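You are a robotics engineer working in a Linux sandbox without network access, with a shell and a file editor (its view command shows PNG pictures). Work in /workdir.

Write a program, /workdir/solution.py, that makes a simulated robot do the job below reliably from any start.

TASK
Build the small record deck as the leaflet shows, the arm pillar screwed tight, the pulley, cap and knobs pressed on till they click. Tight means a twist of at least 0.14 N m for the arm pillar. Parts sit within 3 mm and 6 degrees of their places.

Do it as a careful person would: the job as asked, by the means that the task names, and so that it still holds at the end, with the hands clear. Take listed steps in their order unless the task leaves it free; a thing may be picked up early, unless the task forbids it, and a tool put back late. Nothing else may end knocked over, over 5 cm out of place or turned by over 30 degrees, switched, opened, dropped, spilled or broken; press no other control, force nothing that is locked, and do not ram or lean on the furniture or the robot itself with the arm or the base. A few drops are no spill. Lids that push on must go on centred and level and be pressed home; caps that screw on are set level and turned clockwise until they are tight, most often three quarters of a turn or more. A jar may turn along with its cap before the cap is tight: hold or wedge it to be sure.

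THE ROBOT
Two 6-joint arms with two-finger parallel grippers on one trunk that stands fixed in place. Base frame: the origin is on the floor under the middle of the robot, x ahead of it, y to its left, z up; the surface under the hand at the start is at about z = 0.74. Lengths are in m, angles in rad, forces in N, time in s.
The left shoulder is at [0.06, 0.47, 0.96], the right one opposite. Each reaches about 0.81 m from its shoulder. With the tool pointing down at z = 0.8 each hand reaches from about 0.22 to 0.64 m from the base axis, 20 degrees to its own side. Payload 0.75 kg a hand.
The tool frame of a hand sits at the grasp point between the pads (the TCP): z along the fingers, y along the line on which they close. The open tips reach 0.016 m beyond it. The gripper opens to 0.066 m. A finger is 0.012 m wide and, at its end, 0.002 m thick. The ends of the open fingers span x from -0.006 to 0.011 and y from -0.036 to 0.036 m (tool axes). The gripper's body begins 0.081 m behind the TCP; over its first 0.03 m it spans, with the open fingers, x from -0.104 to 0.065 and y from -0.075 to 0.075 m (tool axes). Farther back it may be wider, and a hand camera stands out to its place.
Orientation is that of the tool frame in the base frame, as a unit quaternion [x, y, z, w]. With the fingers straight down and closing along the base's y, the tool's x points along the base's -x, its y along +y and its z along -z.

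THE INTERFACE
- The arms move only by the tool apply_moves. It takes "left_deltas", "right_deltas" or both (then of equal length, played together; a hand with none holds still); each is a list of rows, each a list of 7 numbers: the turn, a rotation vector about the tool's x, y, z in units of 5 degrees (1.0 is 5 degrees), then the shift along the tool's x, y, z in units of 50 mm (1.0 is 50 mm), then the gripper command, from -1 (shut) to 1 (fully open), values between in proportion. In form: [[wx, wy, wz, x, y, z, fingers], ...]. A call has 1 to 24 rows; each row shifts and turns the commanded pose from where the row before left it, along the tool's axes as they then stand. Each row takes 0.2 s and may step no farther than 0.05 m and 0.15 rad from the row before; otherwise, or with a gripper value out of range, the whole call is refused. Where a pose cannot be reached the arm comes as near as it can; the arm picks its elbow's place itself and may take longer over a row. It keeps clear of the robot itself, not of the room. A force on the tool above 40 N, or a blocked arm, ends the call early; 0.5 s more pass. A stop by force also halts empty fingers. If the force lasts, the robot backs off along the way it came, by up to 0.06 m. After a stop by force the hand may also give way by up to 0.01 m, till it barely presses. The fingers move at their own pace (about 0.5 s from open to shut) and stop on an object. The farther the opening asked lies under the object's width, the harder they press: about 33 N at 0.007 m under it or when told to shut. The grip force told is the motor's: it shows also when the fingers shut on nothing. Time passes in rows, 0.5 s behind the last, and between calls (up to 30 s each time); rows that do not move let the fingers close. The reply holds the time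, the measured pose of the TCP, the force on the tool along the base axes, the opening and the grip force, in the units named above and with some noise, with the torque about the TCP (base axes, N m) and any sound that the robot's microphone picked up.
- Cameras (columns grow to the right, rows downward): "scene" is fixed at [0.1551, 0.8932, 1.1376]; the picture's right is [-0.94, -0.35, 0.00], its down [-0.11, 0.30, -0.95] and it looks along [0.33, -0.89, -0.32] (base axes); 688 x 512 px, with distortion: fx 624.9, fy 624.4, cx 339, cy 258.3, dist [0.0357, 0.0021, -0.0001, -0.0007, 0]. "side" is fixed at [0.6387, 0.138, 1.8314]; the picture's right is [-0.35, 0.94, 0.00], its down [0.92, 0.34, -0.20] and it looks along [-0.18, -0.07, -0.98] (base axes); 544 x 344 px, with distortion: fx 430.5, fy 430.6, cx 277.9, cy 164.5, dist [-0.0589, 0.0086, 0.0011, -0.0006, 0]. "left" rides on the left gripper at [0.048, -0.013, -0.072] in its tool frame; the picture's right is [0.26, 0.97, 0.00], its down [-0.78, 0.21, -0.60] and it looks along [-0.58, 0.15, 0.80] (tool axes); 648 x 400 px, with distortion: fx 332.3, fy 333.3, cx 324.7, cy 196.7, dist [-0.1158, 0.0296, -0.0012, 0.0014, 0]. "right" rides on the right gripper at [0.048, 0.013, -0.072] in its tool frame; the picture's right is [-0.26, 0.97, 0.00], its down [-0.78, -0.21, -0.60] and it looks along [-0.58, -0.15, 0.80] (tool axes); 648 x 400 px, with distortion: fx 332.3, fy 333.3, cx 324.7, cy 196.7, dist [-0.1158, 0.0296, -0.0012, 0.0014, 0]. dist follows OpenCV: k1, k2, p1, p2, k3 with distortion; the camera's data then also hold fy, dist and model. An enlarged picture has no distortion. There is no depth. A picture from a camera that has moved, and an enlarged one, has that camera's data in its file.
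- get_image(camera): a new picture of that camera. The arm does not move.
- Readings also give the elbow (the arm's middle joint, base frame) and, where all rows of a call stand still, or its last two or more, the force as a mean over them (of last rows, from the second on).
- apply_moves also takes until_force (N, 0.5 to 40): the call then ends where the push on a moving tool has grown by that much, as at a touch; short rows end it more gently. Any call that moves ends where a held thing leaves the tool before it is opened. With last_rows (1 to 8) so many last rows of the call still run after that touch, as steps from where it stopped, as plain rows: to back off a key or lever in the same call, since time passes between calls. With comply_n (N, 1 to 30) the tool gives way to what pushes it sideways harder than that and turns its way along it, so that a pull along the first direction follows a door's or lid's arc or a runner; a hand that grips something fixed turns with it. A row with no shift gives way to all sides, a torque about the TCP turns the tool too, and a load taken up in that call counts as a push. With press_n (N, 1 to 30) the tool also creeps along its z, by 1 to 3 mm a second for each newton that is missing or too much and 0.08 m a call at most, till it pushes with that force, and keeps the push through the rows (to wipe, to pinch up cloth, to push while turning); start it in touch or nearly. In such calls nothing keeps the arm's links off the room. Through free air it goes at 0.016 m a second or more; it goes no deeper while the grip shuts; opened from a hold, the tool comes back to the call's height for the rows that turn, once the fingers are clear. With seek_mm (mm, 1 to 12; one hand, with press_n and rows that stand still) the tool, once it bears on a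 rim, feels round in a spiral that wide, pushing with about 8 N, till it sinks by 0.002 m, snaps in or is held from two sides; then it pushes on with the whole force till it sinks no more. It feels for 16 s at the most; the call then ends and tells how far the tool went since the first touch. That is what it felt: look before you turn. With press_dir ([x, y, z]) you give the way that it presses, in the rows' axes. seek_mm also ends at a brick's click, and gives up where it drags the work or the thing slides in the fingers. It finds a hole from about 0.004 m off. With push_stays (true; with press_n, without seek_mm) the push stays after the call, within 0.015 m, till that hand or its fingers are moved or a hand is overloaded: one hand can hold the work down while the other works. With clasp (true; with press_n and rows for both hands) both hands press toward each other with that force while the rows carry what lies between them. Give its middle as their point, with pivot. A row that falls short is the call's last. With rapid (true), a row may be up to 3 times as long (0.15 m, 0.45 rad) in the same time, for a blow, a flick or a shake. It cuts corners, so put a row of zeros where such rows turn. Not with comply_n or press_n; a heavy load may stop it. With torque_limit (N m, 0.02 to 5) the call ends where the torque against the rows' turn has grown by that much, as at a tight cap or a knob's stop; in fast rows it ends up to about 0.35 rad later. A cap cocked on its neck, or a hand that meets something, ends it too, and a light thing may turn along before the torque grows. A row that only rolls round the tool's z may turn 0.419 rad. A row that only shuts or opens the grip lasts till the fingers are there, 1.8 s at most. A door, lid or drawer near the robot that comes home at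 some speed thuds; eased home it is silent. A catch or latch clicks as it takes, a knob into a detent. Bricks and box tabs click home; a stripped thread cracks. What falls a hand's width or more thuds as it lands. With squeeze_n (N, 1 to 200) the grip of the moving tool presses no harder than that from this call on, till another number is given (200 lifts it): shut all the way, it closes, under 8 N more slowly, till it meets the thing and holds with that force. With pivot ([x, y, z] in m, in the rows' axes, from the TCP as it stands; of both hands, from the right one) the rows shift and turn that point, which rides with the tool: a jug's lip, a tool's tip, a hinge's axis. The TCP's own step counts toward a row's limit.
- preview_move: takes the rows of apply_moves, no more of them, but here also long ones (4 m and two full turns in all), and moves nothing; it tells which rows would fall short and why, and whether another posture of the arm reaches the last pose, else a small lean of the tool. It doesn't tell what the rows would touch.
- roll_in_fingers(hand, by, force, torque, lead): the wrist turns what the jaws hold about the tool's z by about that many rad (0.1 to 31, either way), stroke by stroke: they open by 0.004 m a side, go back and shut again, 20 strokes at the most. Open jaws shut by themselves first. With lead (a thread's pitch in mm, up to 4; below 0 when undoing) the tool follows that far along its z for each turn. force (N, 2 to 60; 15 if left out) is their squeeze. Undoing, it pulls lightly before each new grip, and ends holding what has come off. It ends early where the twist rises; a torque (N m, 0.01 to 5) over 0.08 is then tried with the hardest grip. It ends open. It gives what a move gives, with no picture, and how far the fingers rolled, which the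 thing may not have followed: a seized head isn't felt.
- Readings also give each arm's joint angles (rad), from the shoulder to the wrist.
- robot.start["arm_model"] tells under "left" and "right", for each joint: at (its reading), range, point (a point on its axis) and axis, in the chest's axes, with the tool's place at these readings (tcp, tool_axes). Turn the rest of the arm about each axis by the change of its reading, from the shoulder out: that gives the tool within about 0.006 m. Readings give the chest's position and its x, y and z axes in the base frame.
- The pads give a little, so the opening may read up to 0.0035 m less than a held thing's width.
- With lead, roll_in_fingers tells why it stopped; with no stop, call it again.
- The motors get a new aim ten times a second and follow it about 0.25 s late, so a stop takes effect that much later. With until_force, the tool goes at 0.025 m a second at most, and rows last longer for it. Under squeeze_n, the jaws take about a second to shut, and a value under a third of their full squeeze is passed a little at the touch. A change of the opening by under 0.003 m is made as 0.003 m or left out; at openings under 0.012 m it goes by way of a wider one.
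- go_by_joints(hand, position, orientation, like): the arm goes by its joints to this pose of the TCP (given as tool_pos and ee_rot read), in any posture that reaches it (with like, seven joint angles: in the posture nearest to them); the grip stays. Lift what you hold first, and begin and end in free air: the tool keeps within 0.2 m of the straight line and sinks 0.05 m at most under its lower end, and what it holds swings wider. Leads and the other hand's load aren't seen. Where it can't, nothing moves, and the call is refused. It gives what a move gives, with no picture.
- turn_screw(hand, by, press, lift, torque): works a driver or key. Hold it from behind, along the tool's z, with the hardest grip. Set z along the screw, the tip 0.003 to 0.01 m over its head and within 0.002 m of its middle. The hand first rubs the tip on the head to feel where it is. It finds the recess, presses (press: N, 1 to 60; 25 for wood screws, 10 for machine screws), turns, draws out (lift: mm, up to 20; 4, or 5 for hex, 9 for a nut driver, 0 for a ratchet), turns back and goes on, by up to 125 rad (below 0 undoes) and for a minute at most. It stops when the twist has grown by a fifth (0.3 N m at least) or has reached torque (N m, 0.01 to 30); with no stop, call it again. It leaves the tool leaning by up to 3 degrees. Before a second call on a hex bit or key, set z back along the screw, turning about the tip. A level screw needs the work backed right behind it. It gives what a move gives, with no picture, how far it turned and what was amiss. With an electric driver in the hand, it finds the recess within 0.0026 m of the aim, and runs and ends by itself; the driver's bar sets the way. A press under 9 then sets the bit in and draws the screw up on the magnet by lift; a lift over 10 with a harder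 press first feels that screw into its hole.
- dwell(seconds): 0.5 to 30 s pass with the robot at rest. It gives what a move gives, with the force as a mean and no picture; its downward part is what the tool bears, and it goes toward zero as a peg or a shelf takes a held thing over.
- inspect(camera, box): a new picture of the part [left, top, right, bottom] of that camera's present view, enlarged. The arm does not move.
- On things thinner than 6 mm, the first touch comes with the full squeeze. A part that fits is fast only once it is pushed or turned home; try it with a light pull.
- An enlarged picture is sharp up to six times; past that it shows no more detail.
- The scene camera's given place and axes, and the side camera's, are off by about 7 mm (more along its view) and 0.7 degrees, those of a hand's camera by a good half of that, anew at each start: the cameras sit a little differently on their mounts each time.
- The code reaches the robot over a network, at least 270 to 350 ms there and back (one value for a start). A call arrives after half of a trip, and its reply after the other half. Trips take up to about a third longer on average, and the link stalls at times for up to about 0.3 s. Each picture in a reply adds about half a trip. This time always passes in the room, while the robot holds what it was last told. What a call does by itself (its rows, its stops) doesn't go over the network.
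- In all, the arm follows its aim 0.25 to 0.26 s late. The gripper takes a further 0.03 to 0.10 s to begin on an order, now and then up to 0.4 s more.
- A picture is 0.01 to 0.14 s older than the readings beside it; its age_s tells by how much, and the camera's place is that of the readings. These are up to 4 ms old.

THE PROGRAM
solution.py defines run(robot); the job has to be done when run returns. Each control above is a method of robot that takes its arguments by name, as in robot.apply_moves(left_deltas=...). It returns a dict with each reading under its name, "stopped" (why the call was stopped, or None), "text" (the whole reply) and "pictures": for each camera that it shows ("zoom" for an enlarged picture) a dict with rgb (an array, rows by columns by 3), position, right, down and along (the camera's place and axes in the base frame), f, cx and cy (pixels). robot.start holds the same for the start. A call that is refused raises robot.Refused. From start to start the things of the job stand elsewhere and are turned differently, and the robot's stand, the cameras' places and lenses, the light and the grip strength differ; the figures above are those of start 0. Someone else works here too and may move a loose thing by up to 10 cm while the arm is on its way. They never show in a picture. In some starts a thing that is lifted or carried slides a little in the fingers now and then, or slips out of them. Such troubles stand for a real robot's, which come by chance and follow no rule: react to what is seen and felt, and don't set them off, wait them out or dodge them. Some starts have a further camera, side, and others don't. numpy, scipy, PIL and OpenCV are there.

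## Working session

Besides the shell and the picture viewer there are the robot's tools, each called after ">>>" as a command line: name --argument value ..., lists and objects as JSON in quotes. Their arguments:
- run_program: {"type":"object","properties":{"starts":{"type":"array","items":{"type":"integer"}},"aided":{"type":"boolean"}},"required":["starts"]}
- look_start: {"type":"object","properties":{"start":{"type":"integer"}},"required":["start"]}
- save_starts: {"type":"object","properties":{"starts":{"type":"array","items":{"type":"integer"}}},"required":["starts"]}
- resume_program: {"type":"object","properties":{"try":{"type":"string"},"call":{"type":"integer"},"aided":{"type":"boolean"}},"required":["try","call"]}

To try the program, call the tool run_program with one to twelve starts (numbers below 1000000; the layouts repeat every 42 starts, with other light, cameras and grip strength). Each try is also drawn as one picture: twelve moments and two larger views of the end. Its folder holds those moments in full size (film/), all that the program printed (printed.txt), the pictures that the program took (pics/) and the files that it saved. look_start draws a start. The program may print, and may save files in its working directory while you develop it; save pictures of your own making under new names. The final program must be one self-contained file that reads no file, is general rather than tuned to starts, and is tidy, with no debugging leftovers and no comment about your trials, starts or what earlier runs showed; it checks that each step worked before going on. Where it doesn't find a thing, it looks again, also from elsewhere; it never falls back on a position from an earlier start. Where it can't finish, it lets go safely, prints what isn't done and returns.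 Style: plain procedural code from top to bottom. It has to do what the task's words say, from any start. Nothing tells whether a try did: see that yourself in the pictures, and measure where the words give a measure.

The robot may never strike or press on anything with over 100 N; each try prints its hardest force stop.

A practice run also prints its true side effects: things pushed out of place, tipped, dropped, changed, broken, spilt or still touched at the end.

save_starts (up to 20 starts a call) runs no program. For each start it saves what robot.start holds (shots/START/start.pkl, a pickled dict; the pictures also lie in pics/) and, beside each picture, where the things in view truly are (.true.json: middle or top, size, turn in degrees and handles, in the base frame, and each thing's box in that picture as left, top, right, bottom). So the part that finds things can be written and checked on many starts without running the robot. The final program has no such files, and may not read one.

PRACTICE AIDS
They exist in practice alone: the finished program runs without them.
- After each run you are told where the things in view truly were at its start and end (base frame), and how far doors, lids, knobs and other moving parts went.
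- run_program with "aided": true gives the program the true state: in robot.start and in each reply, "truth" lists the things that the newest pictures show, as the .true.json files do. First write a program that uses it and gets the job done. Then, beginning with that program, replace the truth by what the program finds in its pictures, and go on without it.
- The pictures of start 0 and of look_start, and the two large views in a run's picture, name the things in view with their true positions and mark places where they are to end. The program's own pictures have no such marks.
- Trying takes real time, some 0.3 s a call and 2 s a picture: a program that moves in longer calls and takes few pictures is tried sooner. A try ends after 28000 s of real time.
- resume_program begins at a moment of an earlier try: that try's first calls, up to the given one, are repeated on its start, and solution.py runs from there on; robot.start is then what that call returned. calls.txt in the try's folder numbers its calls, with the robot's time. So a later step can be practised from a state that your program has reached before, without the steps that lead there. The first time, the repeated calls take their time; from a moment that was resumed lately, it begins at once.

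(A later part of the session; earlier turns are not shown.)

View /workdir/runs/048_start430324/film.png

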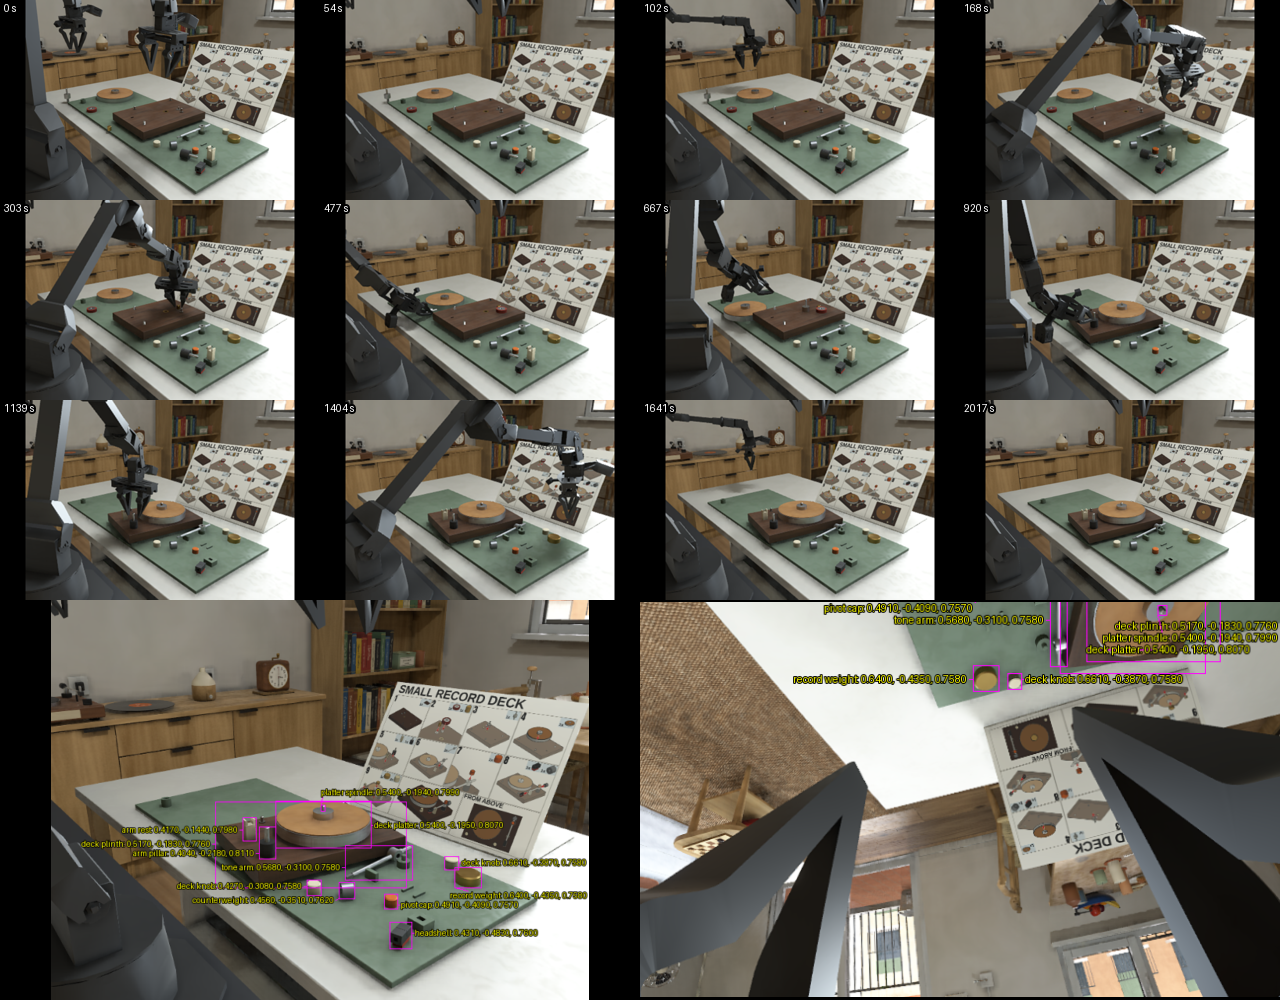

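View /workdir/runs/048_start268569/film.png

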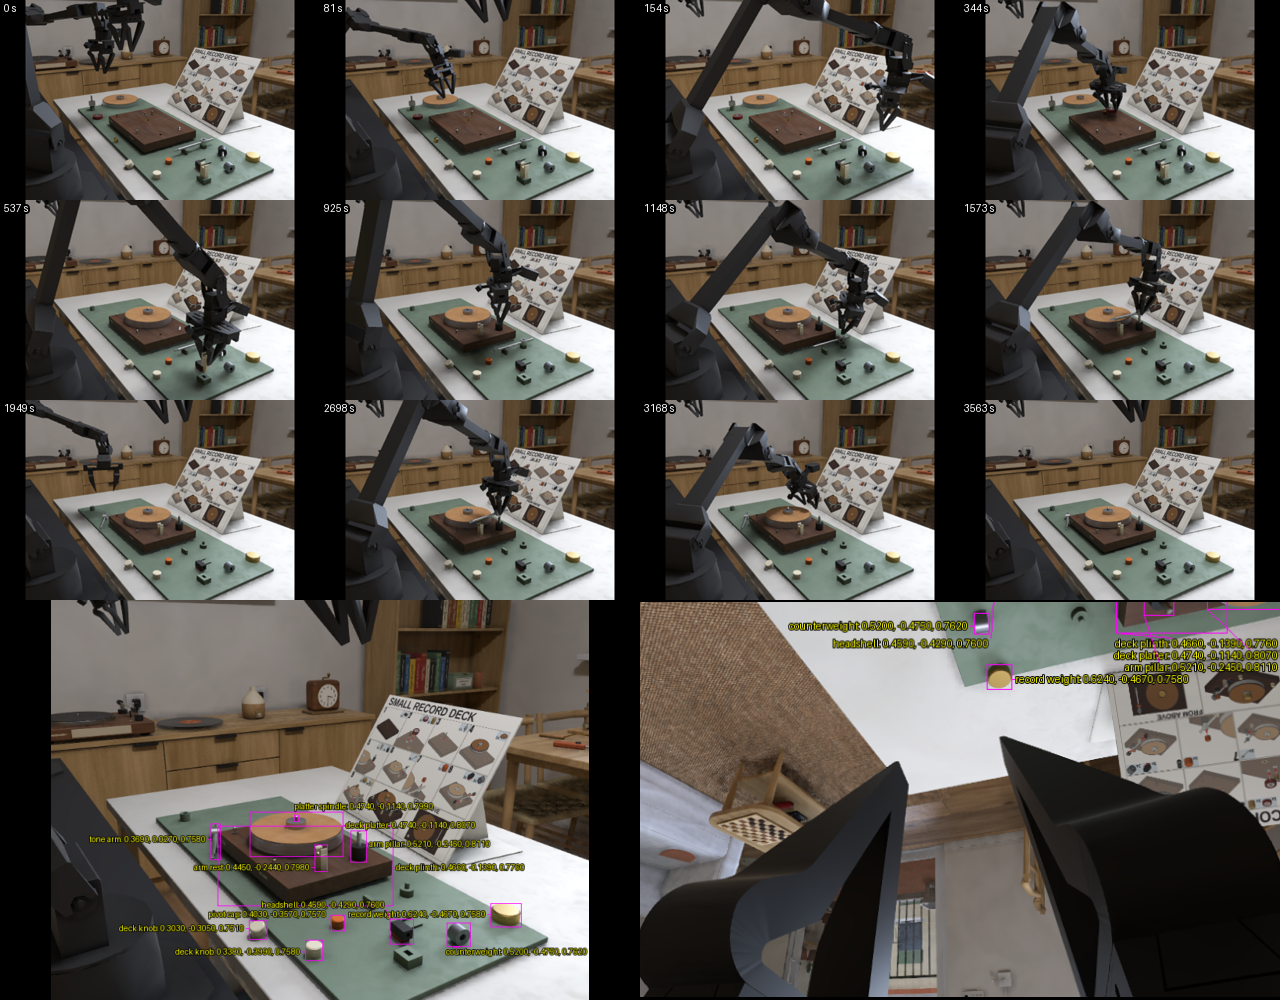

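```bash
cd /workdir && cat runs/048_start430324/printed.txt; echo; cat runs/048_start268569/printed.txt; cat src/h_parts.py src/i_planning.py
```

```text
tone arm: the arm was stopped
tone arm: no hand can bring it to its place
tone arm: no hand can bring it to its place
tone arm: no hand can bring it to its place
tone arm: no hand can bring it to its place
tone arm: no hand can bring it to its place
tone arm: no hand can bring it to its place
tone arm: no hand can bring it to its place
tone arm: no hand can bring it to its place
tone arm: no hand can bring it to its place
tone arm: no hand can bring it to its place
Not done: tone arm is not in its place; pivot cap is not in its place; headshell is not in its place; counterweight is not in its place; speed knob is not in its place; volume knob is not in its place; record weight is not in its place

tone arm: the arm was stopped
tone arm: it is not on its seat
tone arm: it is not seen between the fingers
tone arm: a pose is out of the arm's reach
tone arm: it did not go on
tone arm: it did not go on
tone arm: it did not go on
tone arm: it did not go on
tone arm: it did not go on
tone arm: it did not go on
tone arm: the arm was stopped
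Not done: tone arm is not in its place; pivot cap is not in its place; headshell is not in its place; counterweight is not in its place; speed knob is not in its place; volume knob is not in its place; record weight is not in its place


# ---------------------------------------------------------------- the parts, their places and the ways to hold them
# A grip is (middle, closing axis, width) in the part's frame. A grasp is a tool pose in that frame. A stance is a way
# in which the part can lie on level ground.

UPRIGHT, INVERTED, LYING, SIDEWAYS = np.eye(3), rot(EX * np.pi), rot(EX * np.pi / 2), rot(EY * np.pi / 2)
GRASP_TILTS = np.array([0, 10, 18, 25, 32, 38, 42, 45, 48, 54, 65, 78, 90]) * DEG
PAD_POINTS = np.array([(3, 0, 4), (3.3, 0, 8), (3.6, 0, 11)]) * MM
FINGER_ROOM = 12 * MM
MASSES = {"platter": 0.3, "weight": 0.1}  # kg; the other parts are too light to matter.
PEDESTAL = cylinder(20, -12, 0, "green")  # The tone arm waits on a stand as wide as its hub; the fingers must stay above it.


def grasps_of(solids, grips):
    grasps = []
    tilts = np.unique(wrap(np.r_[GRASP_TILTS, -GRASP_TILTS, np.pi - GRASP_TILTS, np.pi + GRASP_TILTS]).round(6))
    for middle, closing, width in grips:
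        points = hand_points(width * MM + FINGER_ROOM / 2)[0]
        first = -EY if abs(closing[2]) > 0.5 else -EZ
        for tilt in tilts if closing[2] == 0 else [0]:
            along = rot(closing * tilt) @ first
            R = np.c_[np.cross(closing, along), closing, along]
            for shallow, pad in enumerate(PAD_POINTS):
                T = frame(np.array(middle) * MM - R @ pad, R)
                if not hidden(solids, carry(T, points), T[:3, 3] - 5 * along, -0.7 * MM).any():
                    grasps.append((T, width * MM, 0.06 * shallow ** 1.5))
    poses, widths, costs = (np.array(column) for column in zip(*grasps))
    return SimpleNamespace(poses=poses, widths=widths, costs=costs)


def make_part(name, label, colour, seat, depth, grips, stances, turns=36, two_faced=False, base=None, way=-EZ, mouth=(0, 0, 0),
              fastening=None):
    """`seat` is the part's final pose in the frame of its base (a part's name, or else the plinth). It gets there by
    sliding `depth` millimetres along `way`, `mouth` first. It looks the same after any of `turns` equal turns."""
    shape = SHAPES[name]
    middle = (shape.corners.min(0) + shape.corners.max(0)) / 2
    symmetries = [frame(R=rot(EZ * 2 * np.pi * n / turns)) for n in range(turns)]
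    if two_faced:
        symmetries += [T @ frame(2 * middle, INVERTED) for T in symmetries]
    grasps = grasps_of(shape.solids + (PEDESTAL.solids if name == "arm" else []), grips)
    return SimpleNamespace(
        name=name, label=label, colour=colour, core=max(shape.solids, key=lambda solid: np.ptp(solid.corners, axis=0).prod()),
        shape=shape, middle=middle, skin=skin(shape, (8 if name == "platter" else 5) * MM), seat=seat, depth=depth * MM,
        radius=np.linalg.norm(shape.corners - middle, axis=1).max(), grasps=grasps, stances=stances,
        symmetries=np.array(symmetries), round=turns > 4, two_faced=two_faced, base=base, way=way, mouth=np.array(mouth) * MM,
        fastening=fastening, stands=name not in ("spindle", "rest"), level=way[2] == 0, mass=MASSES.get(name, 0),
        pose=None, mounted=False, fastened=False, done=False, last_seen=None, not_at=[], places=None, move=None,
        mishaps=np.zeros((2, len(grasps.poses))), efforts=0, doubts=0, vain_searches=0, looked_ahead=False)


def seat_at(place, height=0, R=None):
    return frame((np.array(place) + EZ * height) * MM, R)


def round_grips(height, width, length):
    return [((0, 0, height), EY, width)] + [((0, 0, length / 2), way, length) for way in (EZ, -EZ)]


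def both_ways(middle, closing, width):
    return [(middle, closing, width), (middle, -closing, width)]


def list_parts():
    """The parts in the leaflet's order."""
    any_way = (UPRIGHT, INVERTED, LYING)
    box_ways = (UPRIGHT, SIDEWAYS, SIDEWAYS.T, INVERTED, LYING, LYING.T)
    hub_grips = [grip for turn in (-22, 0, 22) for grip in both_ways((0, 0, 11), rot(EZ * turn * DEG) @ EX, 22)]
    return [
        make_part("pulley", "motor pulley", "brass", seat_at(MOTOR_SHAFT, 1.5), 9.5, round_grips(9, 14, 15), any_way,
                  fastening="click"),
        make_part("idler", "idler wheel", "red", seat_at(IDLER_POST, 3.2), 13, round_grips(7.5, 40, 12), (UPRIGHT, LYING),
                  two_faced=True),
        make_part("spindle", "spindle", "metal", seat_at(BEARING, -22), 22, [((0, 0, 34), EY, 28)], (LYING, UPRIGHT)),
        make_part("platter", "platter", "cork", seat_at(BEARING, 4), 26, [((0, 0, 30), EY, 37)], (UPRIGHT,), mouth=(0, 0, 16)),
        make_part("rest", "arm rest", "cream", seat_at(SOCKET, -13), 13,
                  [((0, aside, 31), EX, 18) for aside in (0, -3, 3)] + [((0, 0, 31), EY, 12)], (LYING, SIDEWAYS, UPRIGHT), turns=2),
        make_part("pillar", "arm pillar", "black", seat_at(STUD, 0.2), 13.8, [((0, 0, 14), EY, 26)], (UPRIGHT, LYING),
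                  fastening="screw"),
        make_part("arm", "tone arm", "metal", seat_at(STUD, 24.2), 25, hub_grips, (UPRIGHT,), turns=1),
        make_part("cap", "pivot cap", "orange", seat_at((0, 0, 16)), 9, round_grips(8, 19, 14), any_way, base="arm",
                  fastening="click"),
        make_part("headshell", "headshell", "black", seat_at((0, -115.5, -6.8)), 13,
                  both_ways((0, -3, 14), EX, 16) + both_ways((0, 0, 13), EY, 30), box_ways,
                  turns=1, base="arm", way=EY, mouth=(0, 15, 14)),
        make_part("counterweight", "counterweight", "metal", seat_at((0, 25.5, 8), R=LYING.T), 23.5,
                  [((0, 0, 0), EY, 24), ((0, 0, 0), EZ, 18)], (LYING, UPRIGHT), two_faced=True, base="arm", way=-EY,
                  mouth=(0, 0, -9)),
        *[make_part("knob", label, "cream", seat_at(shaft, 2), 10, round_grips(9, 22, 16), any_way, fastening="click")
          for label, shaft in zip(("speed knob", "volume knob"), KNOB_SHAFTS)],
        make_part("weight", "record weight", "brass", seat_at((0, 0, 34)), 10, round_grips(9, 40, 16), any_way, base="platter")]


def part_named(name):
    return next(part for part in S.parts if part.name == name)


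def base_pose(part):
    return plinth_pose() if part.base is None else pose_of(part_named(part.base))


def run_in(part):
    """The straight move that takes the part from clear of its seat into it."""
    return base_pose(part)[:3, :3] @ part.way * (part.depth + 0.008)


def resting(part, R, place):
    """The part's pose when it lies turned like this with its middle over a place on the ground."""
    return frame(place - np.r_[(R @ part.middle)[:2], (part.shape.corners @ R[2]).min()], R)


def headings(part, stance, count):
    """The stance turned about the vertical, as far as that makes a difference."""
    return [stance] if part.round and abs(stance[2, 2]) > 0.9 else [
        rot(EZ * 2 * np.pi * n / count) @ stance for n in range(count)]


# ---------------------------------------------------------------- planning
# A part goes to its seat in one grasp, or by way of put-downs that let it change hands or be turned over.

BACK_OFF, LIFT = 0.035, 0.04
FAIR_COST = 1.2


def list_liberties():
    """Ways of bending a grasp in a tight place, the mildest first: (cost, change of the tool's pose, finger room)."""
    pad = frame(PAD_POINTS[1])
    turns = [(0, np.zeros(3))] + [(angle / 12, axis * angle * side * DEG) for side in (-1, 1)
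                                  for axis, angle in ((EX, 10), (EZ, 14), (EX, 18), (EX, 26))]
    return sorted([(cost + 0.2 * abs(aside) + 0.2 * back + 0.05 * (12 - room),
                    frame((aside * MM, 0, -back * MM)) @ pad @ frame(R=rot(turn)) @ inv(pad), room * MM)
                   for cost, turn in turns for aside in (0, -2.5, 2.5) for back in (0, 2.5) for room in (12, 6)],
                  key=lambda liberty: liberty[0])


LIBERTIES = list_liberties()


def reach_margin(arm, T):
    q = joints_for(arm, T) - S.calibration[arm.state][:6]
    return np.minimum(q - JOINT_LOW, JOINT_HIGH - q).min(-1)


def moved(poses, shifts):
    poses = poses.copy()
    poses[..., :3, 3] += shifts
    return poses


def tool_costs(arm, tools, gap, ground, approach):
    """What speaks against each of these tool poses, which the held part reaches by the move `approach`."""
    costs, live = np.full(len(tools), np.inf), np.flatnonzero(tools[:, 2, 2] < -0.35)
    stages = np.array([tools[live], moved(tools[live], -BACK_OFF * tools[live, :3, 2]), moved(tools[live], -approach)])
    margin = np.minimum(reach_margin(arm, stages).min(0), reach_margin(arm, moved(stages[2], EZ * 0.01)))
    points, maps = hand_points(gap)
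    good = margin > 0
    for every in (12, 1):
        good[good] = clearance(ground, stages[:, good], points[::every], maps[::every]).min(0) > 0.3 * MM
    free = clearance(ground, stages[:, good], points, maps + 1).min(0)
    costs[live[good]] = (0.25 * (1 + stages[0, good, 2, 2]) + 4 * np.clip(0.25 - margin[good], 0, None) ** 2
                         + np.interp(free, np.array([-20, -2, 0, 3]) * MM, (1.0, 0.6, 0.2, 0))
                         + 0.02 * np.abs(joints_for(arm, stages[0, good])[:, 5]))
    return costs


def grasp_costs(part, grasps, pose, ground, approach=-EZ * LIFT, liberty=LIBERTIES[0]):
    """For each arm and grasp: the least cost of holding the part at this pose, and the tool pose that has it."""
    tools = pose @ part.symmetries @ (grasps.poses @ liberty[1])[:, None]
    costs = np.zeros((len(S.arms),) + tools.shape[:2])
    for n, arm in enumerate(S.arms):
        for width in set(grasps.widths):
            alike = tools[grasps.widths == width]
            costs[n, grasps.widths == width] = tool_costs(
                arm, alike.reshape(-1, 4, 4), width + liberty[2], ground, approach).reshape(alike.shape[:2])
        if part.mass:  # It is best held near the shoulder, and not rolled over on its way.
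            roll = (joints_for(arm, tools) - arm.q)[..., 3::2].sum(-1) * (arm.held is part)
            costs[n] += overload(arm, tools, part.mass) + 0.3 * part.mass * np.clip(np.abs(roll) - 1, 0, None)
    return costs.min(2) + liberty[0], tools[np.arange(len(tools)), costs.argmin(2)]


def lifting_costs(part, tools):
    """For each arm and grasp: what speaks against raising the part from these tool poses."""
    return (part.mass > 0) * np.array([overload(arm, own, part.mass) / 0.06 for arm, own in zip(S.arms, tools)]) ** 2


def seat_costs(part, grasps, ground):
    """The costs of holding the part at its seat; a hand that lies nearly flat can't guide it straight down."""
    costs, tools = grasp_costs(part, grasps, base_pose(part) @ part.seat, ground, run_in(part))
    return 2 * costs + np.interp(-tools[..., 2, 2], (0.45, 0.55), (0 if part.level else 1.3, 0)), tools


def free_spots(part, ground):
    """Level places with room for the part, first those that both arms reach best. A wide part may overhang an edge."""
    spots = []
    for height in (S.board[2, 3], plinth_pose()[2, 3]):
        level, clear = (cv2.distanceTransform((rise < 0.7 * MM).astype(np.uint8), cv2.DIST_L2, 5) * MM
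                        for rise in (np.abs(ground[EXACT] - height), ground[EXACT] - height))
        grid = np.argwhere(level[::8, ::8] > min(part.radius, 0.04) + 0.008) * 8
        cramped = part.round * (clear[tuple(grid.T)] < part.radius + 0.008)
        spots.append(np.c_[grid * MM + MAP_CORNER, np.full(len(grid), height), 2 * cramped - 1.5 * np.minimum(level[tuple(grid.T)], 0.07)])
    spots, chosen = np.vstack(spots), []
    if not len(spots):
        raise Setback("there is no room to put it down")
    distances = np.array([np.linalg.norm(spots[:, :2] - arm.shoulder[:2], axis=1) for arm in S.arms])
    for unease in [distances.max(0)] * 4 + [np.abs(own - 0.5) for own in distances] * 2:
        unease = unease + spots[:, 3]
        for spot in chosen:
            unease = unease + (np.linalg.norm(spots[:, :3] - spot, axis=1) < 0.05)
        chosen.append(spots[unease.argmin(), :3])
    return chosen


def stop_overs(part, ground):
    """The poses in which the part may be set down, each with the cost of getting from there to the seat, and that
    cost for each arm and grasp with the part in the hand."""
    places = []
    for spot in free_spots(part, ground):
        for stance in part.stances:
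            for R in headings(part, stance, 12) if stance is not UPRIGHT or part.stands else []:
                pose = resting(part, R, spot)
                if clearance(ground, pose, part.skin, ROOMY) > -5 * MM:
                    costs, tools = grasp_costs(part, part.grasps, pose, ground)
                    places.append(SimpleNamespace(pose=pose, costs=costs, lifting=lifting_costs(part, tools),
                                                  risk=1.3 if part.round and abs(R[2, 2]) < 0.5 else 1.0))
    ahead = seat_costs(part, part.grasps, ground)[0]
    for _ in range(4):
        for place in places:
            place.ahead = place.risk + (place.costs + place.lifting + ahead + part.grasps.costs).min()
            ahead = np.minimum(ahead, place.costs + place.ahead)
    return places, ahead


def plan_pick(part, to_seat=True):
    """The arm, tool pose and grasp with which the best way to the seat begins, or else just the easiest;
    None if there is no way."""
    ground, pose, best = ground_map(bodies([part])), pose_of(part), None
    ahead, places = (seat_costs(part, part.grasps, ground)[0], None) if to_seat else (0 * part.mishaps, [])
    if not np.isfinite(ahead).any():
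        return None
    for liberty in LIBERTIES:
        start, tools = grasp_costs(part, part.grasps, pose, ground, run_in(part) if part.mounted else -EZ * LIFT, liberty)
        start = start + lifting_costs(part, tools) + part.grasps.costs + part.mishaps
        if places is None and (start + ahead).min() > FAIR_COST:
            places, ahead = stop_overs(part, ground)
        n, grasp = np.unravel_index((start + ahead).argmin(), ahead.shape)
        if (start + ahead)[n, grasp] < (best.cost if best else np.inf):
            held = inv(tools[n, grasp] @ inv(liberty[1])) @ pose
            best = SimpleNamespace(arm=S.arms[n], tool=tools[n, grasp], grasp=grasp, part_in_hand=held, width=part.grasps.widths[grasp],
                                   room=liberty[2], cost=(start + ahead)[n, grasp], own_cost=start[n, grasp], places=places)
        if best and best.own_cost < liberty[0] + 0.6:
            break
    return best


def plan_place(arm, places):
    """Where the held part goes next: the tool's pose, and whether that is at the part's seat. None if nowhere."""
    part, n, ground = arm.held, S.arms.index(arm), ground_map(bodies())
    grasps = SimpleNamespace(poses=inv(arm.grasp)[None], widths=np.array([arm.gap]))
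    costs, tools = seat_costs(part, grasps, ground)
    options = [(costs[n, 0], tools[n, 0], True)]
    if costs[n, 0] > FAIR_COST:
        for place in places or stop_overs(part, ground)[0]:
            costs, tools = grasp_costs(part, grasps, place.pose, ground)
            options.append((costs[n, 0] + min(place.ahead, 20), tools[n, 0], False))
    cost, tool, final = min(options, key=lambda option: option[0])
    return (tool, final) if np.isfinite(cost) else None
```

```bash
cd /workdir && cat src/k_handling.py
```

```text
# ---------------------------------------------------------------- measuring a part from near

def box_round(part, pose, margin):
    return (carry(pose, part.shape.corners)[:, None] + margin * np.r_[np.eye(3), -np.eye(3)]).reshape(-1, 3)


def spread_of(part, pose, shift, turn):
    """The covariance of a twist of the part's pose, from the spreads of its core along and about the axes."""
    return np.linalg.inv(about(pose, part.core.centre, stiffness(shift, turn)))


def nearest_free_arm(place):
    return min(S.arms, key=lambda arm: norm(place - arm.shoulder) + (arm.held is not None))


def cartridge_evidence(part, pose, view):
    """Red (above 0) or no red where only this way round of the headshell would show its cartridge, in square mm."""
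    cartridge, eye = part.shape.solids[1:], carry(inv(pose), view.pose[:3, 3])
    points = skin(SimpleNamespace(solids=cartridge), 0.5 * MM)
    points = points[~hidden(part.shape.solids, points, eye) & shown(view, carry(pose, points)) & ~hidden(
        cartridge, carry(END_FOR_END, 1.5 * points - 0.5 * eye), carry(END_FOR_END, eye), -0.4 * MM)]
    if not len(points):
        return 0.0
    pixels, depth = project(view, carry(pose, points))
    cell = 0.7 * MM * view.f / depth.mean()
    tints = np.log((sample(view.levels[0], np.unique(np.round(pixels / cell), axis=0) * cell) + 6) / (view.arm.green + 6))
    return 0.5 * np.clip((tints[:, 0] - tints[:, 1] - 0.33) / 0.2, -1, 1).sum()


def settle_direction(part, arm, views):
    """The headshell's ends look alike but for the cartridge under one of them, so it is also seen from low down."""
    place, ground = carry(part.pose, part.middle), ground_map(bodies())
    side_on = wrap(2 * (heading(part.pose[:3, 0]) - heading(place - arm.shoulder))) / 2
    evidence = 0.0
    for turn in (side_on, side_on - 0.7 * np.sign(side_on), -side_on):
        T = viewpoint(arm, ground, place, 0.15, turn, 0.95)
        views += [] if T is None else [look_from(arm, T, box_round(part, part.pose, 0.008))]
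        while views:
            view = facing(views.pop(), bodies([part])[2:])
            pose = fit_near(part.shape, part.pose, view, spread_of(part, part.pose, 1.5 * MM, 0.02)).pose
            evidence += cartridge_evidence(part, pose, view) - cartridge_evidence(part, pose @ END_FOR_END, view)
            note('direction', part, None, [view], evidence)
        if abs(evidence) > 12:
            break
    part.pose = part.pose @ END_FOR_END if evidence < 0 else part.pose


def examine(part):
    """Looks at a loose part from near and from two sides and fits it afresh; returns the merit of that fit."""
    place, ground, views = carry(part.pose, part.middle), ground_map(bodies()), []
    arm = nearest_free_arm(place)
    for turn in (-0.7, 0.7):
        T = viewpoint(arm, ground, place, 0.14 + part.radius, turn + S.random.uniform(-0.25, 0.25), 0.55)
        views += [] if T is None else [look_from(arm, T, box_round(part, part.pose, 0.015))]
    fits = []
    for reach, lift in np.array([(10, 0), (14, 2.5), (14, -2.5), (24, 1)]) * MM:
        if not any(fit.merit > CLEAR_MERIT for fit in fits):
            fits += filter(None, [search_part(part, views, [carry(part.pose, part.core.centre) - EZ * 0.012], reach, lift)])
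    fit = max(fits, key=lambda fit: fit.merit, default=None)
    note('examine', part, fit, views)
    if fit is None or fit.merit < FAIR_MERIT:
        return 0.0
    part.pose = fit.pose
    if part.name == "headshell":
        settle_direction(part, arm, views)
    return fit.merit


def measure(part, expected, view, spread):
    """The part's fit in this view, near the expected pose."""
    fit = fit_near(part.shape, expected, view, spread)
    fit.merit = max(judge(part, fit.pose, [view]), 0.55 * fit.score)  # In the hand's shadow its colour can't be trusted.
    note('measure', part, fit, [view], expected)
    return fit


def measure_grasp(arm, view, known, span):
    """Fits the held part between the fingers, which keep it centred and square but let it slide and turn.
    One view tells little of depth and tilt, so the known grasp is given up only for a clearly better fit."""
    part, expected, turned = arm.held, view.tool @ known, np.kron(np.eye(2), view.tool[:3, :3])
    bare, fits = SimpleNamespace(**{**vars(view), "blockers": view.blockers[:1]}), []
    for shift, turn in span * np.array([((1.2, 0.35, 2), (0.9, 1.8, 0.9)), ((5, 1, 6), (3.5, 14, 3.5))]):
        spread = turned @ np.diag(np.r_[shift * MM, turn * DEG] ** 2) @ turned.T
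        if part.name == "arm":
            spread[3:, 3:] += np.outer(expected[:3, 2], expected[:3, 2]) * (shift[2] * 3.5 * DEG) ** 2
        spread = np.linalg.inv(about(expected, carry(inv(known), PAD_POINTS[1]), np.linalg.inv(spread)))
        fits.append(measure(part, expected, bare, spread))
    slipped = int(fits[1].score > fits[0].score + 0.1)
    if fits[slipped].merit < FAIR_MERIT:
        return False
    arm.grasp = inv(view.tool) @ fits[slipped].pose
    arm.sure_grasp = arm.grasp if slipped else arm.sure_grasp
    return True


def holding(arm):
    return abs(arm.gap + 1.5 * MM - arm.width) < 5 * MM


def check_grasp(arm):
    """Makes sure that the part is still in the hand, and finds how it sits there."""
    if not holding(arm):
        raise Setback("it is not between the fingers")
    if not measure_grasp(arm, shot(arm, box_round(arm.held, true_tool(arm) @ arm.grasp, 6 * MM)), arm.sure_grasp, 1):
        raise Setback("it is not seen between the fingers")


# ---------------------------------------------------------------- picking up and putting down

def backed(T, distance):
    return shifted(T, -distance * T[:3, 2])


def reach_for(arm, tool, room):
    """Slides the open fingers round what lies at this pose, with this much room between them to spare."""
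    must(glide(arm, backed(tool, 0.017)))
    close_in(arm, tool, PAD_POINTS[1], tool[:3, 2], 0.013, 0.2 * room)
    must(glide(arm, backed(tool, 0.002), stride=0.008))
    close_in(arm, tool, PAD_POINTS[1], tool[:3, 2], -0.3 * MM, 1.2 * MM, 2 * MM)


def grip(part, move):
    """Takes hold of the part as planned, after a last look from just before it."""
    arm, planned = move.arm, pose_of(part)
    arm.opening = min(FULL_GAP, move.width + move.room)
    go(arm, backed(move.tool, BACK_OFF))
    view = facing(shot(arm, box_round(part, planned, 8 * MM)), bodies([part])[2:])
    fit = measure(part, planned, view, spread_of(part, planned, np.array([2.5, 2.5, 1.2]) * MM, 0.03))
    if fit.merit < FAIR_MERIT:
        raise Setback("it is no longer where it was")
    reach_for(arm, fit.pose @ inv(planned) @ move.tool, move.room)
    middle = carry(inv(true_tool(arm)) @ fit.pose @ inv(move.part_in_hand), PAD_POINTS[1])
    set_fingers(arm, 0)
    arm.held, arm.width = part, move.width
    arm.grasp = arm.sure_grasp = shifted(move.part_in_hand, (middle - PAD_POINTS[1]) * (1, 0, 1))
    note('closed', part, None, [], np.r_[arm.gap, middle - PAD_POINTS[1]] * 1000)
    if not holding(arm):
        raise Setback("the fingers have missed it")


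def draw_out(arm, way_out):
    """Draws the gripped part this far, or farther if the arm sags under it; false if it does not follow."""
    goal, way = shifted(true_tool(arm), way_out), unit(way_out)
    for beyond in (-0.6, 0, 0.8):
        must(glide(arm, shifted(goal, beyond * way_out), stride=0.006, free=False))
        short = miss_of(arm, goal, np.zeros(3), way)[1]
        if short + beyond * norm(way_out) > 7 * MM and force_on(arm) @ way < -14:
            break
        if beyond >= 0 and short < 20 * MM:
            return True
    return False


def pick_up(part, move):
    """Lifts a loose part, or draws a mounted one off its seat."""
    grip(part, move)
    if not draw_out(move.arm, -run_in(part) if part.mounted else EZ * 0.025):
        let_go(move.arm)
        raise Setback("it does not come away")
    part.pose, part.mounted, part.fastened = None, False, False
    check_grasp(move.arm)


def let_go(arm):
    """Eases off, opens the fingers and draws them back."""
    lean(arm, np.zeros(3), np.zeros(3))
    set_fingers(arm, arm.width + FINGER_ROOM)
    arm.held = None
    withdraw(arm, backed(true_tool(arm), BACK_OFF))


def put_down(arm, tool):
    part, pose = arm.held, tool @ arm.grasp
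    go(arm, shifted(tool, EZ * 0.025))
    check_grasp(arm)
    tool = pose @ inv(arm.grasp)
    must(glide(arm, shifted(tool, EZ * 0.003), stride=0.008))
    for _ in range(3):
        short = miss_of(arm, tool, np.zeros(3), -EZ)[1]
        if short < -1.5 * MM or force_on(arm)[2] > 5.5:
            break
        must(nudge(arm, np.zeros(3), -EZ * (short + 2 * MM), -EZ, free=False))
    part.pose = shifted(true_tool(arm) @ arm.grasp, -EZ * miss_of(arm, tool, np.zeros(3), -EZ)[1])
    note('down', part, None, [], np.r_[(true_tool(arm)[:3, 3] - tool[:3, 3]) * 1000, force_on(arm)])
    let_go(arm)


def set_down(arm):
    """Lowers the held part by feel onto what is under it and lets go."""
    ground = ground_map(bodies())
    for _ in range(40):
        if force_on(arm)[2] > 6 or clearance(ground, true_tool(arm), *hand_points(arm.gap)) < 2 * MM:
            break
        must(nudge(arm, np.zeros(3), -EZ * 3.5 * MM, -EZ, free=False))
    arm.held.last_seen = true_tool(arm)[:3, 3]
    let_go(arm)


def put_aside(arm):
    """Takes the held part to a free spot and sets it down there, however it sits in the fingers."""
    part, ground, now = arm.held, ground_map(bodies()), true_tool(arm)
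    points = np.r_[carry(arm.grasp, part.skin), hand_points(arm.gap)[0]]
    options = []
    for spot in free_spots(part, ground):
        turns = [(0, rot(EZ * turn) @ now[:3, :3]) for turn in np.arange(0, 2 * np.pi, 15 * DEG)]
        turns += [(1.5, tool_turned(heading(spot - arm.shoulder), tilt)) for tilt in GRASP_TILTS[:9]]
        tools = np.array([frame(spot + EZ * (0.012 - (points @ R[2]).min()), R) for _, R in turns])
        costs = tool_costs(arm, tools, arm.gap + FINGER_ROOM, ground, -EZ * 0.01) + [cost for cost, _ in turns]
        options.append((costs.min(), tools[costs.argmin()]))
    go(arm, min(options, key=lambda option: option[0])[1])
    set_down(arm)


# ---------------------------------------------------------------- mounting

def mounted_things():
    return [(part.shape, pose_of(part)) for part in S.parts if part.mounted]


def find_plinth():
    """Sights the plinth from several sides: where it was, else wherever a hand's camera or the scene camera shows it."""
    before, arm = (S.calibration.copy(), S.doubt.copy()), nearest_free_arm(plinth_pose()[:3, 3])
    for camera, shift, turn in ((None, 0.002, 0.01), (arm.name, 0.005, 0.02), ("scene", 0.015, 0.04)):
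        S.calibration, S.doubt = before[0].copy(), before[1].copy()
        if camera:
            coarse, old = plinth_seen_by(camera), S.calibration[PLINTH_STATE]
            S.calibration[PLINTH_STATE] = *coarse[:2, 3], old[2], old[3] + wrap(heading(coarse[:3, 0]) - old[3])
        loosen_plinth(shift, turn)
        poses = [viewpoint(arm, ground_map(bodies()), plinth_pose()[:3, 3], 0.27, side, 0.5)
                 for side in np.array([-0.7, 0, 0.7]) + S.random.uniform(-0.25, 0.25)]
        if sum(sight_plinth(look_from(arm, T), mounted_things(), 0.5) for T in poses if T is not None) > 1:
            S.plinth_sure = True
            return
    S.calibration, S.doubt = before
    loosen_plinth(0, 0)
    raise Setback("the plinth cannot be found")


def find_board():
    """Fits the board afresh; if it has been shoved, what lies loose on it has gone along."""
    before = S.board
    fit_board(survey(carry(before, BOARD.corners[1::2])), before)
    note('board', None, None, [], twist_between(before, S.board) * U6)
    for part in S.parts:
        if part.pose is not None and not part.mounted:
            part.pose = S.board @ inv(before) @ part.pose


def measure_base(part, view):
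    """Where the part's base stands as seen from the hand, in the frame in which the hand's pose is reckoned."""
    if len(visible_edges(SHAPES["plinth"], plinth_pose(), facing(view, mounted_things()), 4)[0]) > 70:
        if not sight_plinth(view, mounted_things()) and not S.plinth_sure:
            raise Setback("the plinth is not where it was")
    pose = base_pose(part)
    if part.base:
        base = part_named(part.base)
        fit = measure(base, pose, facing(view, bodies([base])[2:]),
                      spread_of(base, pose, np.array([0.6, 0.6, 0.4]) * MM, np.array([0.4, 0.4, 1.8]) * DEG))
        if fit.merit < FAIR_MERIT and part.level:
            raise Setback("the %s is not where it was" % base.label)
        pose = fit.pose if fit.merit > FAIR_MERIT else pose
    return true_tool(view.arm, view.q) @ inv(view.tool) @ pose


def nearest_seat(part, base, pose):
    """Among the poses that count as seated on this base, the one turned most like the given pose."""
    seats = base @ part.seat @ part.symmetries
    seat = seats[(seats[:, :3, :3] * pose[:3, :3]).sum((1, 2)).argmax()]
    return seat @ frame(R=rot(EZ * rotvec(seat[:3, :3].T @ pose[:3, :3]) * part.round))


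def line_up(arm, tool):
    """Brings the held part to just before its seat; returns the tool's pose at the seat, the way in and the point
    of the part that goes first, in the tool's frame."""
    part = arm.held
    go(arm, shifted(tool, EZ * 0.01 - run_in(part)))
    check_grasp(arm)
    for last in (False, True):
        view = shot(arm)
        base = measure_base(part, view)
        if last and not measure_grasp(arm, view, arm.grasp, 0.6):
            check_grasp(arm)
        tool, way = nearest_seat(part, base, true_tool(arm) @ arm.grasp) @ inv(arm.grasp), base[:3, :3] @ part.way
        if not last or norm(twist_between(true_tool(arm), tool)[3:]) > 2 * DEG:
            must(glide(arm, shifted(tool, EZ * 0.002 * part.level - run_in(part)), stride=0.006))
    mouths = np.array([part.mouth, 2 * part.middle - part.mouth][:1 + part.two_faced])
    return tool, way, carry(arm.grasp, mouths[(carry(tool @ arm.grasp, mouths) @ way).argmax()])


def slide_in(arm, tool, way, mouth):
    """Slides the part toward its seat in short steps; returns how far short of it it has come to rest."""
    part, pull = arm.held, side_pull(arm, mouth, way)
    across, short = miss_of(arm, tool, mouth, way)
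    for step in range(24):
        if step == 0 or (step < 8 and short > part.depth - 0.5 * MM and norm(across) > 1 * MM):
            close_in(arm, tool, mouth, way, part.depth + 1 * MM, 0.6 * MM, 2 * MM)
            across, short = miss_of(arm, tool, mouth, way)
            aim = short
        before, entering, held_back = short, short > part.depth - 4 * MM, (short - aim - 0.5 * MM) * (short < part.depth + 0.5 * MM)
        aim = max(min(aim, short) - (2 if entering else 6) * MM, min(short, 0) - 3 * MM)
        share = 0.8 if short > part.depth - 1.5 * MM else 0.4
        must(nudge(arm, mouth, across * share + way * (short - aim) + pull * max(held_back, min(short, 0) - aim, 0), way,
                   free=aim > part.depth))
        across, short = miss_of(arm, tool, mouth, way)
        note('slide', arm.held, None, [], np.r_[np.r_[aim, short, across] * 1000, force_on(arm)])
        base_has_moved = part.level and -8 * MM < short < min(-1.5 * MM, before - 0.7 * MM)
        if short - aim > (3.5 if part.level and entering else 5) * MM or (aim < -2.9 * MM and not base_has_moved):
            break
    return short


def push_in(arm, tool, way, mouth):
    """Leans on a part that has entered for as long as it gives, and harder where it doesn't.
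    A part that goes on level is kept at its height: lifting the tone arm by it would prise the cap off."""
    part, (first, short), down = arm.held, miss_of(arm, tool, mouth, way), 0
    forces = {"headshell": [7], "counterweight": [7, 10, 12]}.get(part.name, [7, 11, 12])
    while forces and short > (2.5 if part.fastening else 1.2) * MM:
        must(lean(arm, way * forces[0] - EZ * down, mouth))
        before, (across, short) = short, miss_of(arm, tool, mouth, way)
        forces = forces[1:] if before - short < 0.8 * MM else forces
        down = np.clip(down + 1500 * (first - across)[2], -6, 8)
        note('lean', part, None, [], np.r_[short * 1000, force_on(arm), down])


def is_on(arm, tool, way, mouth):
    """Whether the held part has gone on far enough to be let go."""
    part = arm.held
    enough = {"click": 4, "screw": 5.3, None: 9 if part.level else 14}[part.fastening] * MM
    return miss_of(arm, tool, mouth, way)[1] < max(4.5 * MM, part.depth - enough) or part.fastened


def back_out(arm, tool, way, mouth):
    """Draws the held part back from its seat and sets it straight again; false if it has not come clear."""
    lean(arm, np.zeros(3), mouth)
    across, short = miss_of(arm, tool, mouth, way)
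    withdraw(arm, shifted(tool, -across - way * max(short, norm(run_in(arm.held)))))
    return miss_of(arm, tool, mouth, way)[1] > arm.held.depth


def feel_in(arm, tool, way, mouth):
    """Tries the reckoned place and then those round it till the part goes on. It comes from the side toward which
    a touch makes it swerve least, and each time from above, so that the joints' play is taken up alike."""
    part, pull = arm.held, side_pull(arm, mouth, way)
    first = (EZ if part.level else unit(pull)) * (1.4 + 0.7 * arm.mishaps) * MM
    offsets = [0.4 * MM * pull / max(norm(pull), 0.6)] + [rot(way * angle * DEG) @ first for angle in (0, 180, 60, 240, 120, 300)]
    for n, offset in enumerate(offsets):
        for height in (0.008, 0.002 * part.level) if n else ():
            must(glide(arm, shifted(tool, offset + EZ * height - run_in(part)), stride=0.006))
        short = slide_in(arm, shifted(tool, offset), way, mouth)
        if short < part.depth - 4 * MM and part.fastening != "screw":
            push_in(arm, tool, way, mouth)
        note('tried', arm.held, None, [], np.r_[offset * 1000, short * 1000, twist_between(true_tool(arm), tool)[3:] / DEG])
        if is_on(arm, tool, way, mouth) or not back_out(arm, tool, way, mouth):
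            return


def install(arm, tool):
    """Puts the held part on its seat. Once it has entered, it is let go there rather than torn away."""
    part = arm.held
    tool, way, mouth = line_up(arm, tool)
    S.plinth_sure = False
    attempt(part.label, feel_in, arm, tool, way, mouth)
    loosen_plinth(*((1.5 * MM, 0.6 * DEG) if part.level else (0.5 * MM, 0.15 * DEG)))
    if not is_on(arm, tool, way, mouth):
        attempt(part.label, back_out, arm, tool, way, mouth)
        if miss_of(arm, tool, mouth, way)[1] > part.depth - 3 * MM:
            raise Setback("it did not go on")
    part.pose = inv(plinth_pose()) @ nearest_seat(part, base_pose(part), true_tool(arm) @ arm.grasp)
    part.mounted = True
    let_go(arm)


def push_on(part, short):
    """Takes hold of a part that has stuck this far short of its seat and pushes it farther."""
    move, way = plan_pick(part, to_seat=False), unit(run_in(part))
    if move is None:
        raise Setback("it cannot be reached")
    grip(part, move)
    S.plinth_sure = False
    loosen_plinth(2 * MM, 0.8 * DEG)
    push_in(move.arm, shifted(true_tool(move.arm), way * (short + 1 * MM)), way, carry(move.arm.grasp, part.middle))
    part.pose = inv(plinth_pose()) @ nearest_seat(part, base_pose(part), pose_of(part))
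    let_go(move.arm)


def seat_error(part):
    """Looks at a mounted part: how far it is short of its seat, how far to the side of it, and how much turned."""
    arm, fits = nearest_free_arm(pose_of(part)[:3, 3]), []
    for span, side, slope in ((1, 0, 0.9), (3, 0.9, 0.75), (3, -0.9, 0.75)):
        T = viewpoint(arm, ground_map(bodies()), carry(pose_of(part), part.middle), 0.13 + part.radius,
                      side + S.random.uniform(-0.5, 0.5), slope)
        if T is None or (fits and fits[-1].merit > GOOD_MERIT):
            continue
        base = measure_base(part, look_from(arm, T))
        seat, way = nearest_seat(part, base, pose_of(part)), base[:3, :3] @ part.way
        view = facing(shot(arm, box_round(part, seat, 8 * MM)), bodies([part])[2:])
        spread = spread_of(part, seat, 0.6 * MM * span, np.array([1.5, 1.5, 3]) * DEG * span)
        spread[:3, :3] += np.outer(way, way) * (4 * MM) ** 2
        fits.append(measure(part, seat, view, spread))
        fits[-1].on_base = inv(base) @ fits[-1].pose
    fit = max(fits, key=lambda fit: fit.merit, default=None)
    if fit is None or fit.merit < FAIR_MERIT:
        part.last_seen, part.pose, part.mounted = pose_of(part)[:3, 3], None, False
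        raise Setback("it is not on its seat")
    part.pose = inv(plinth_pose()) @ base_pose(part) @ fit.on_base
    seat = nearest_seat(part, np.eye(4), fit.on_base)
    miss = carry(seat, part.core.centre) - carry(fit.on_base, part.core.centre)
    note('seated', part, None, [], fit.on_base[:3, 3] * 1000)
    return miss @ part.way, norm(np.cross(miss, part.way)), norm(twist_between(fit.on_base, seat)[3:])
```

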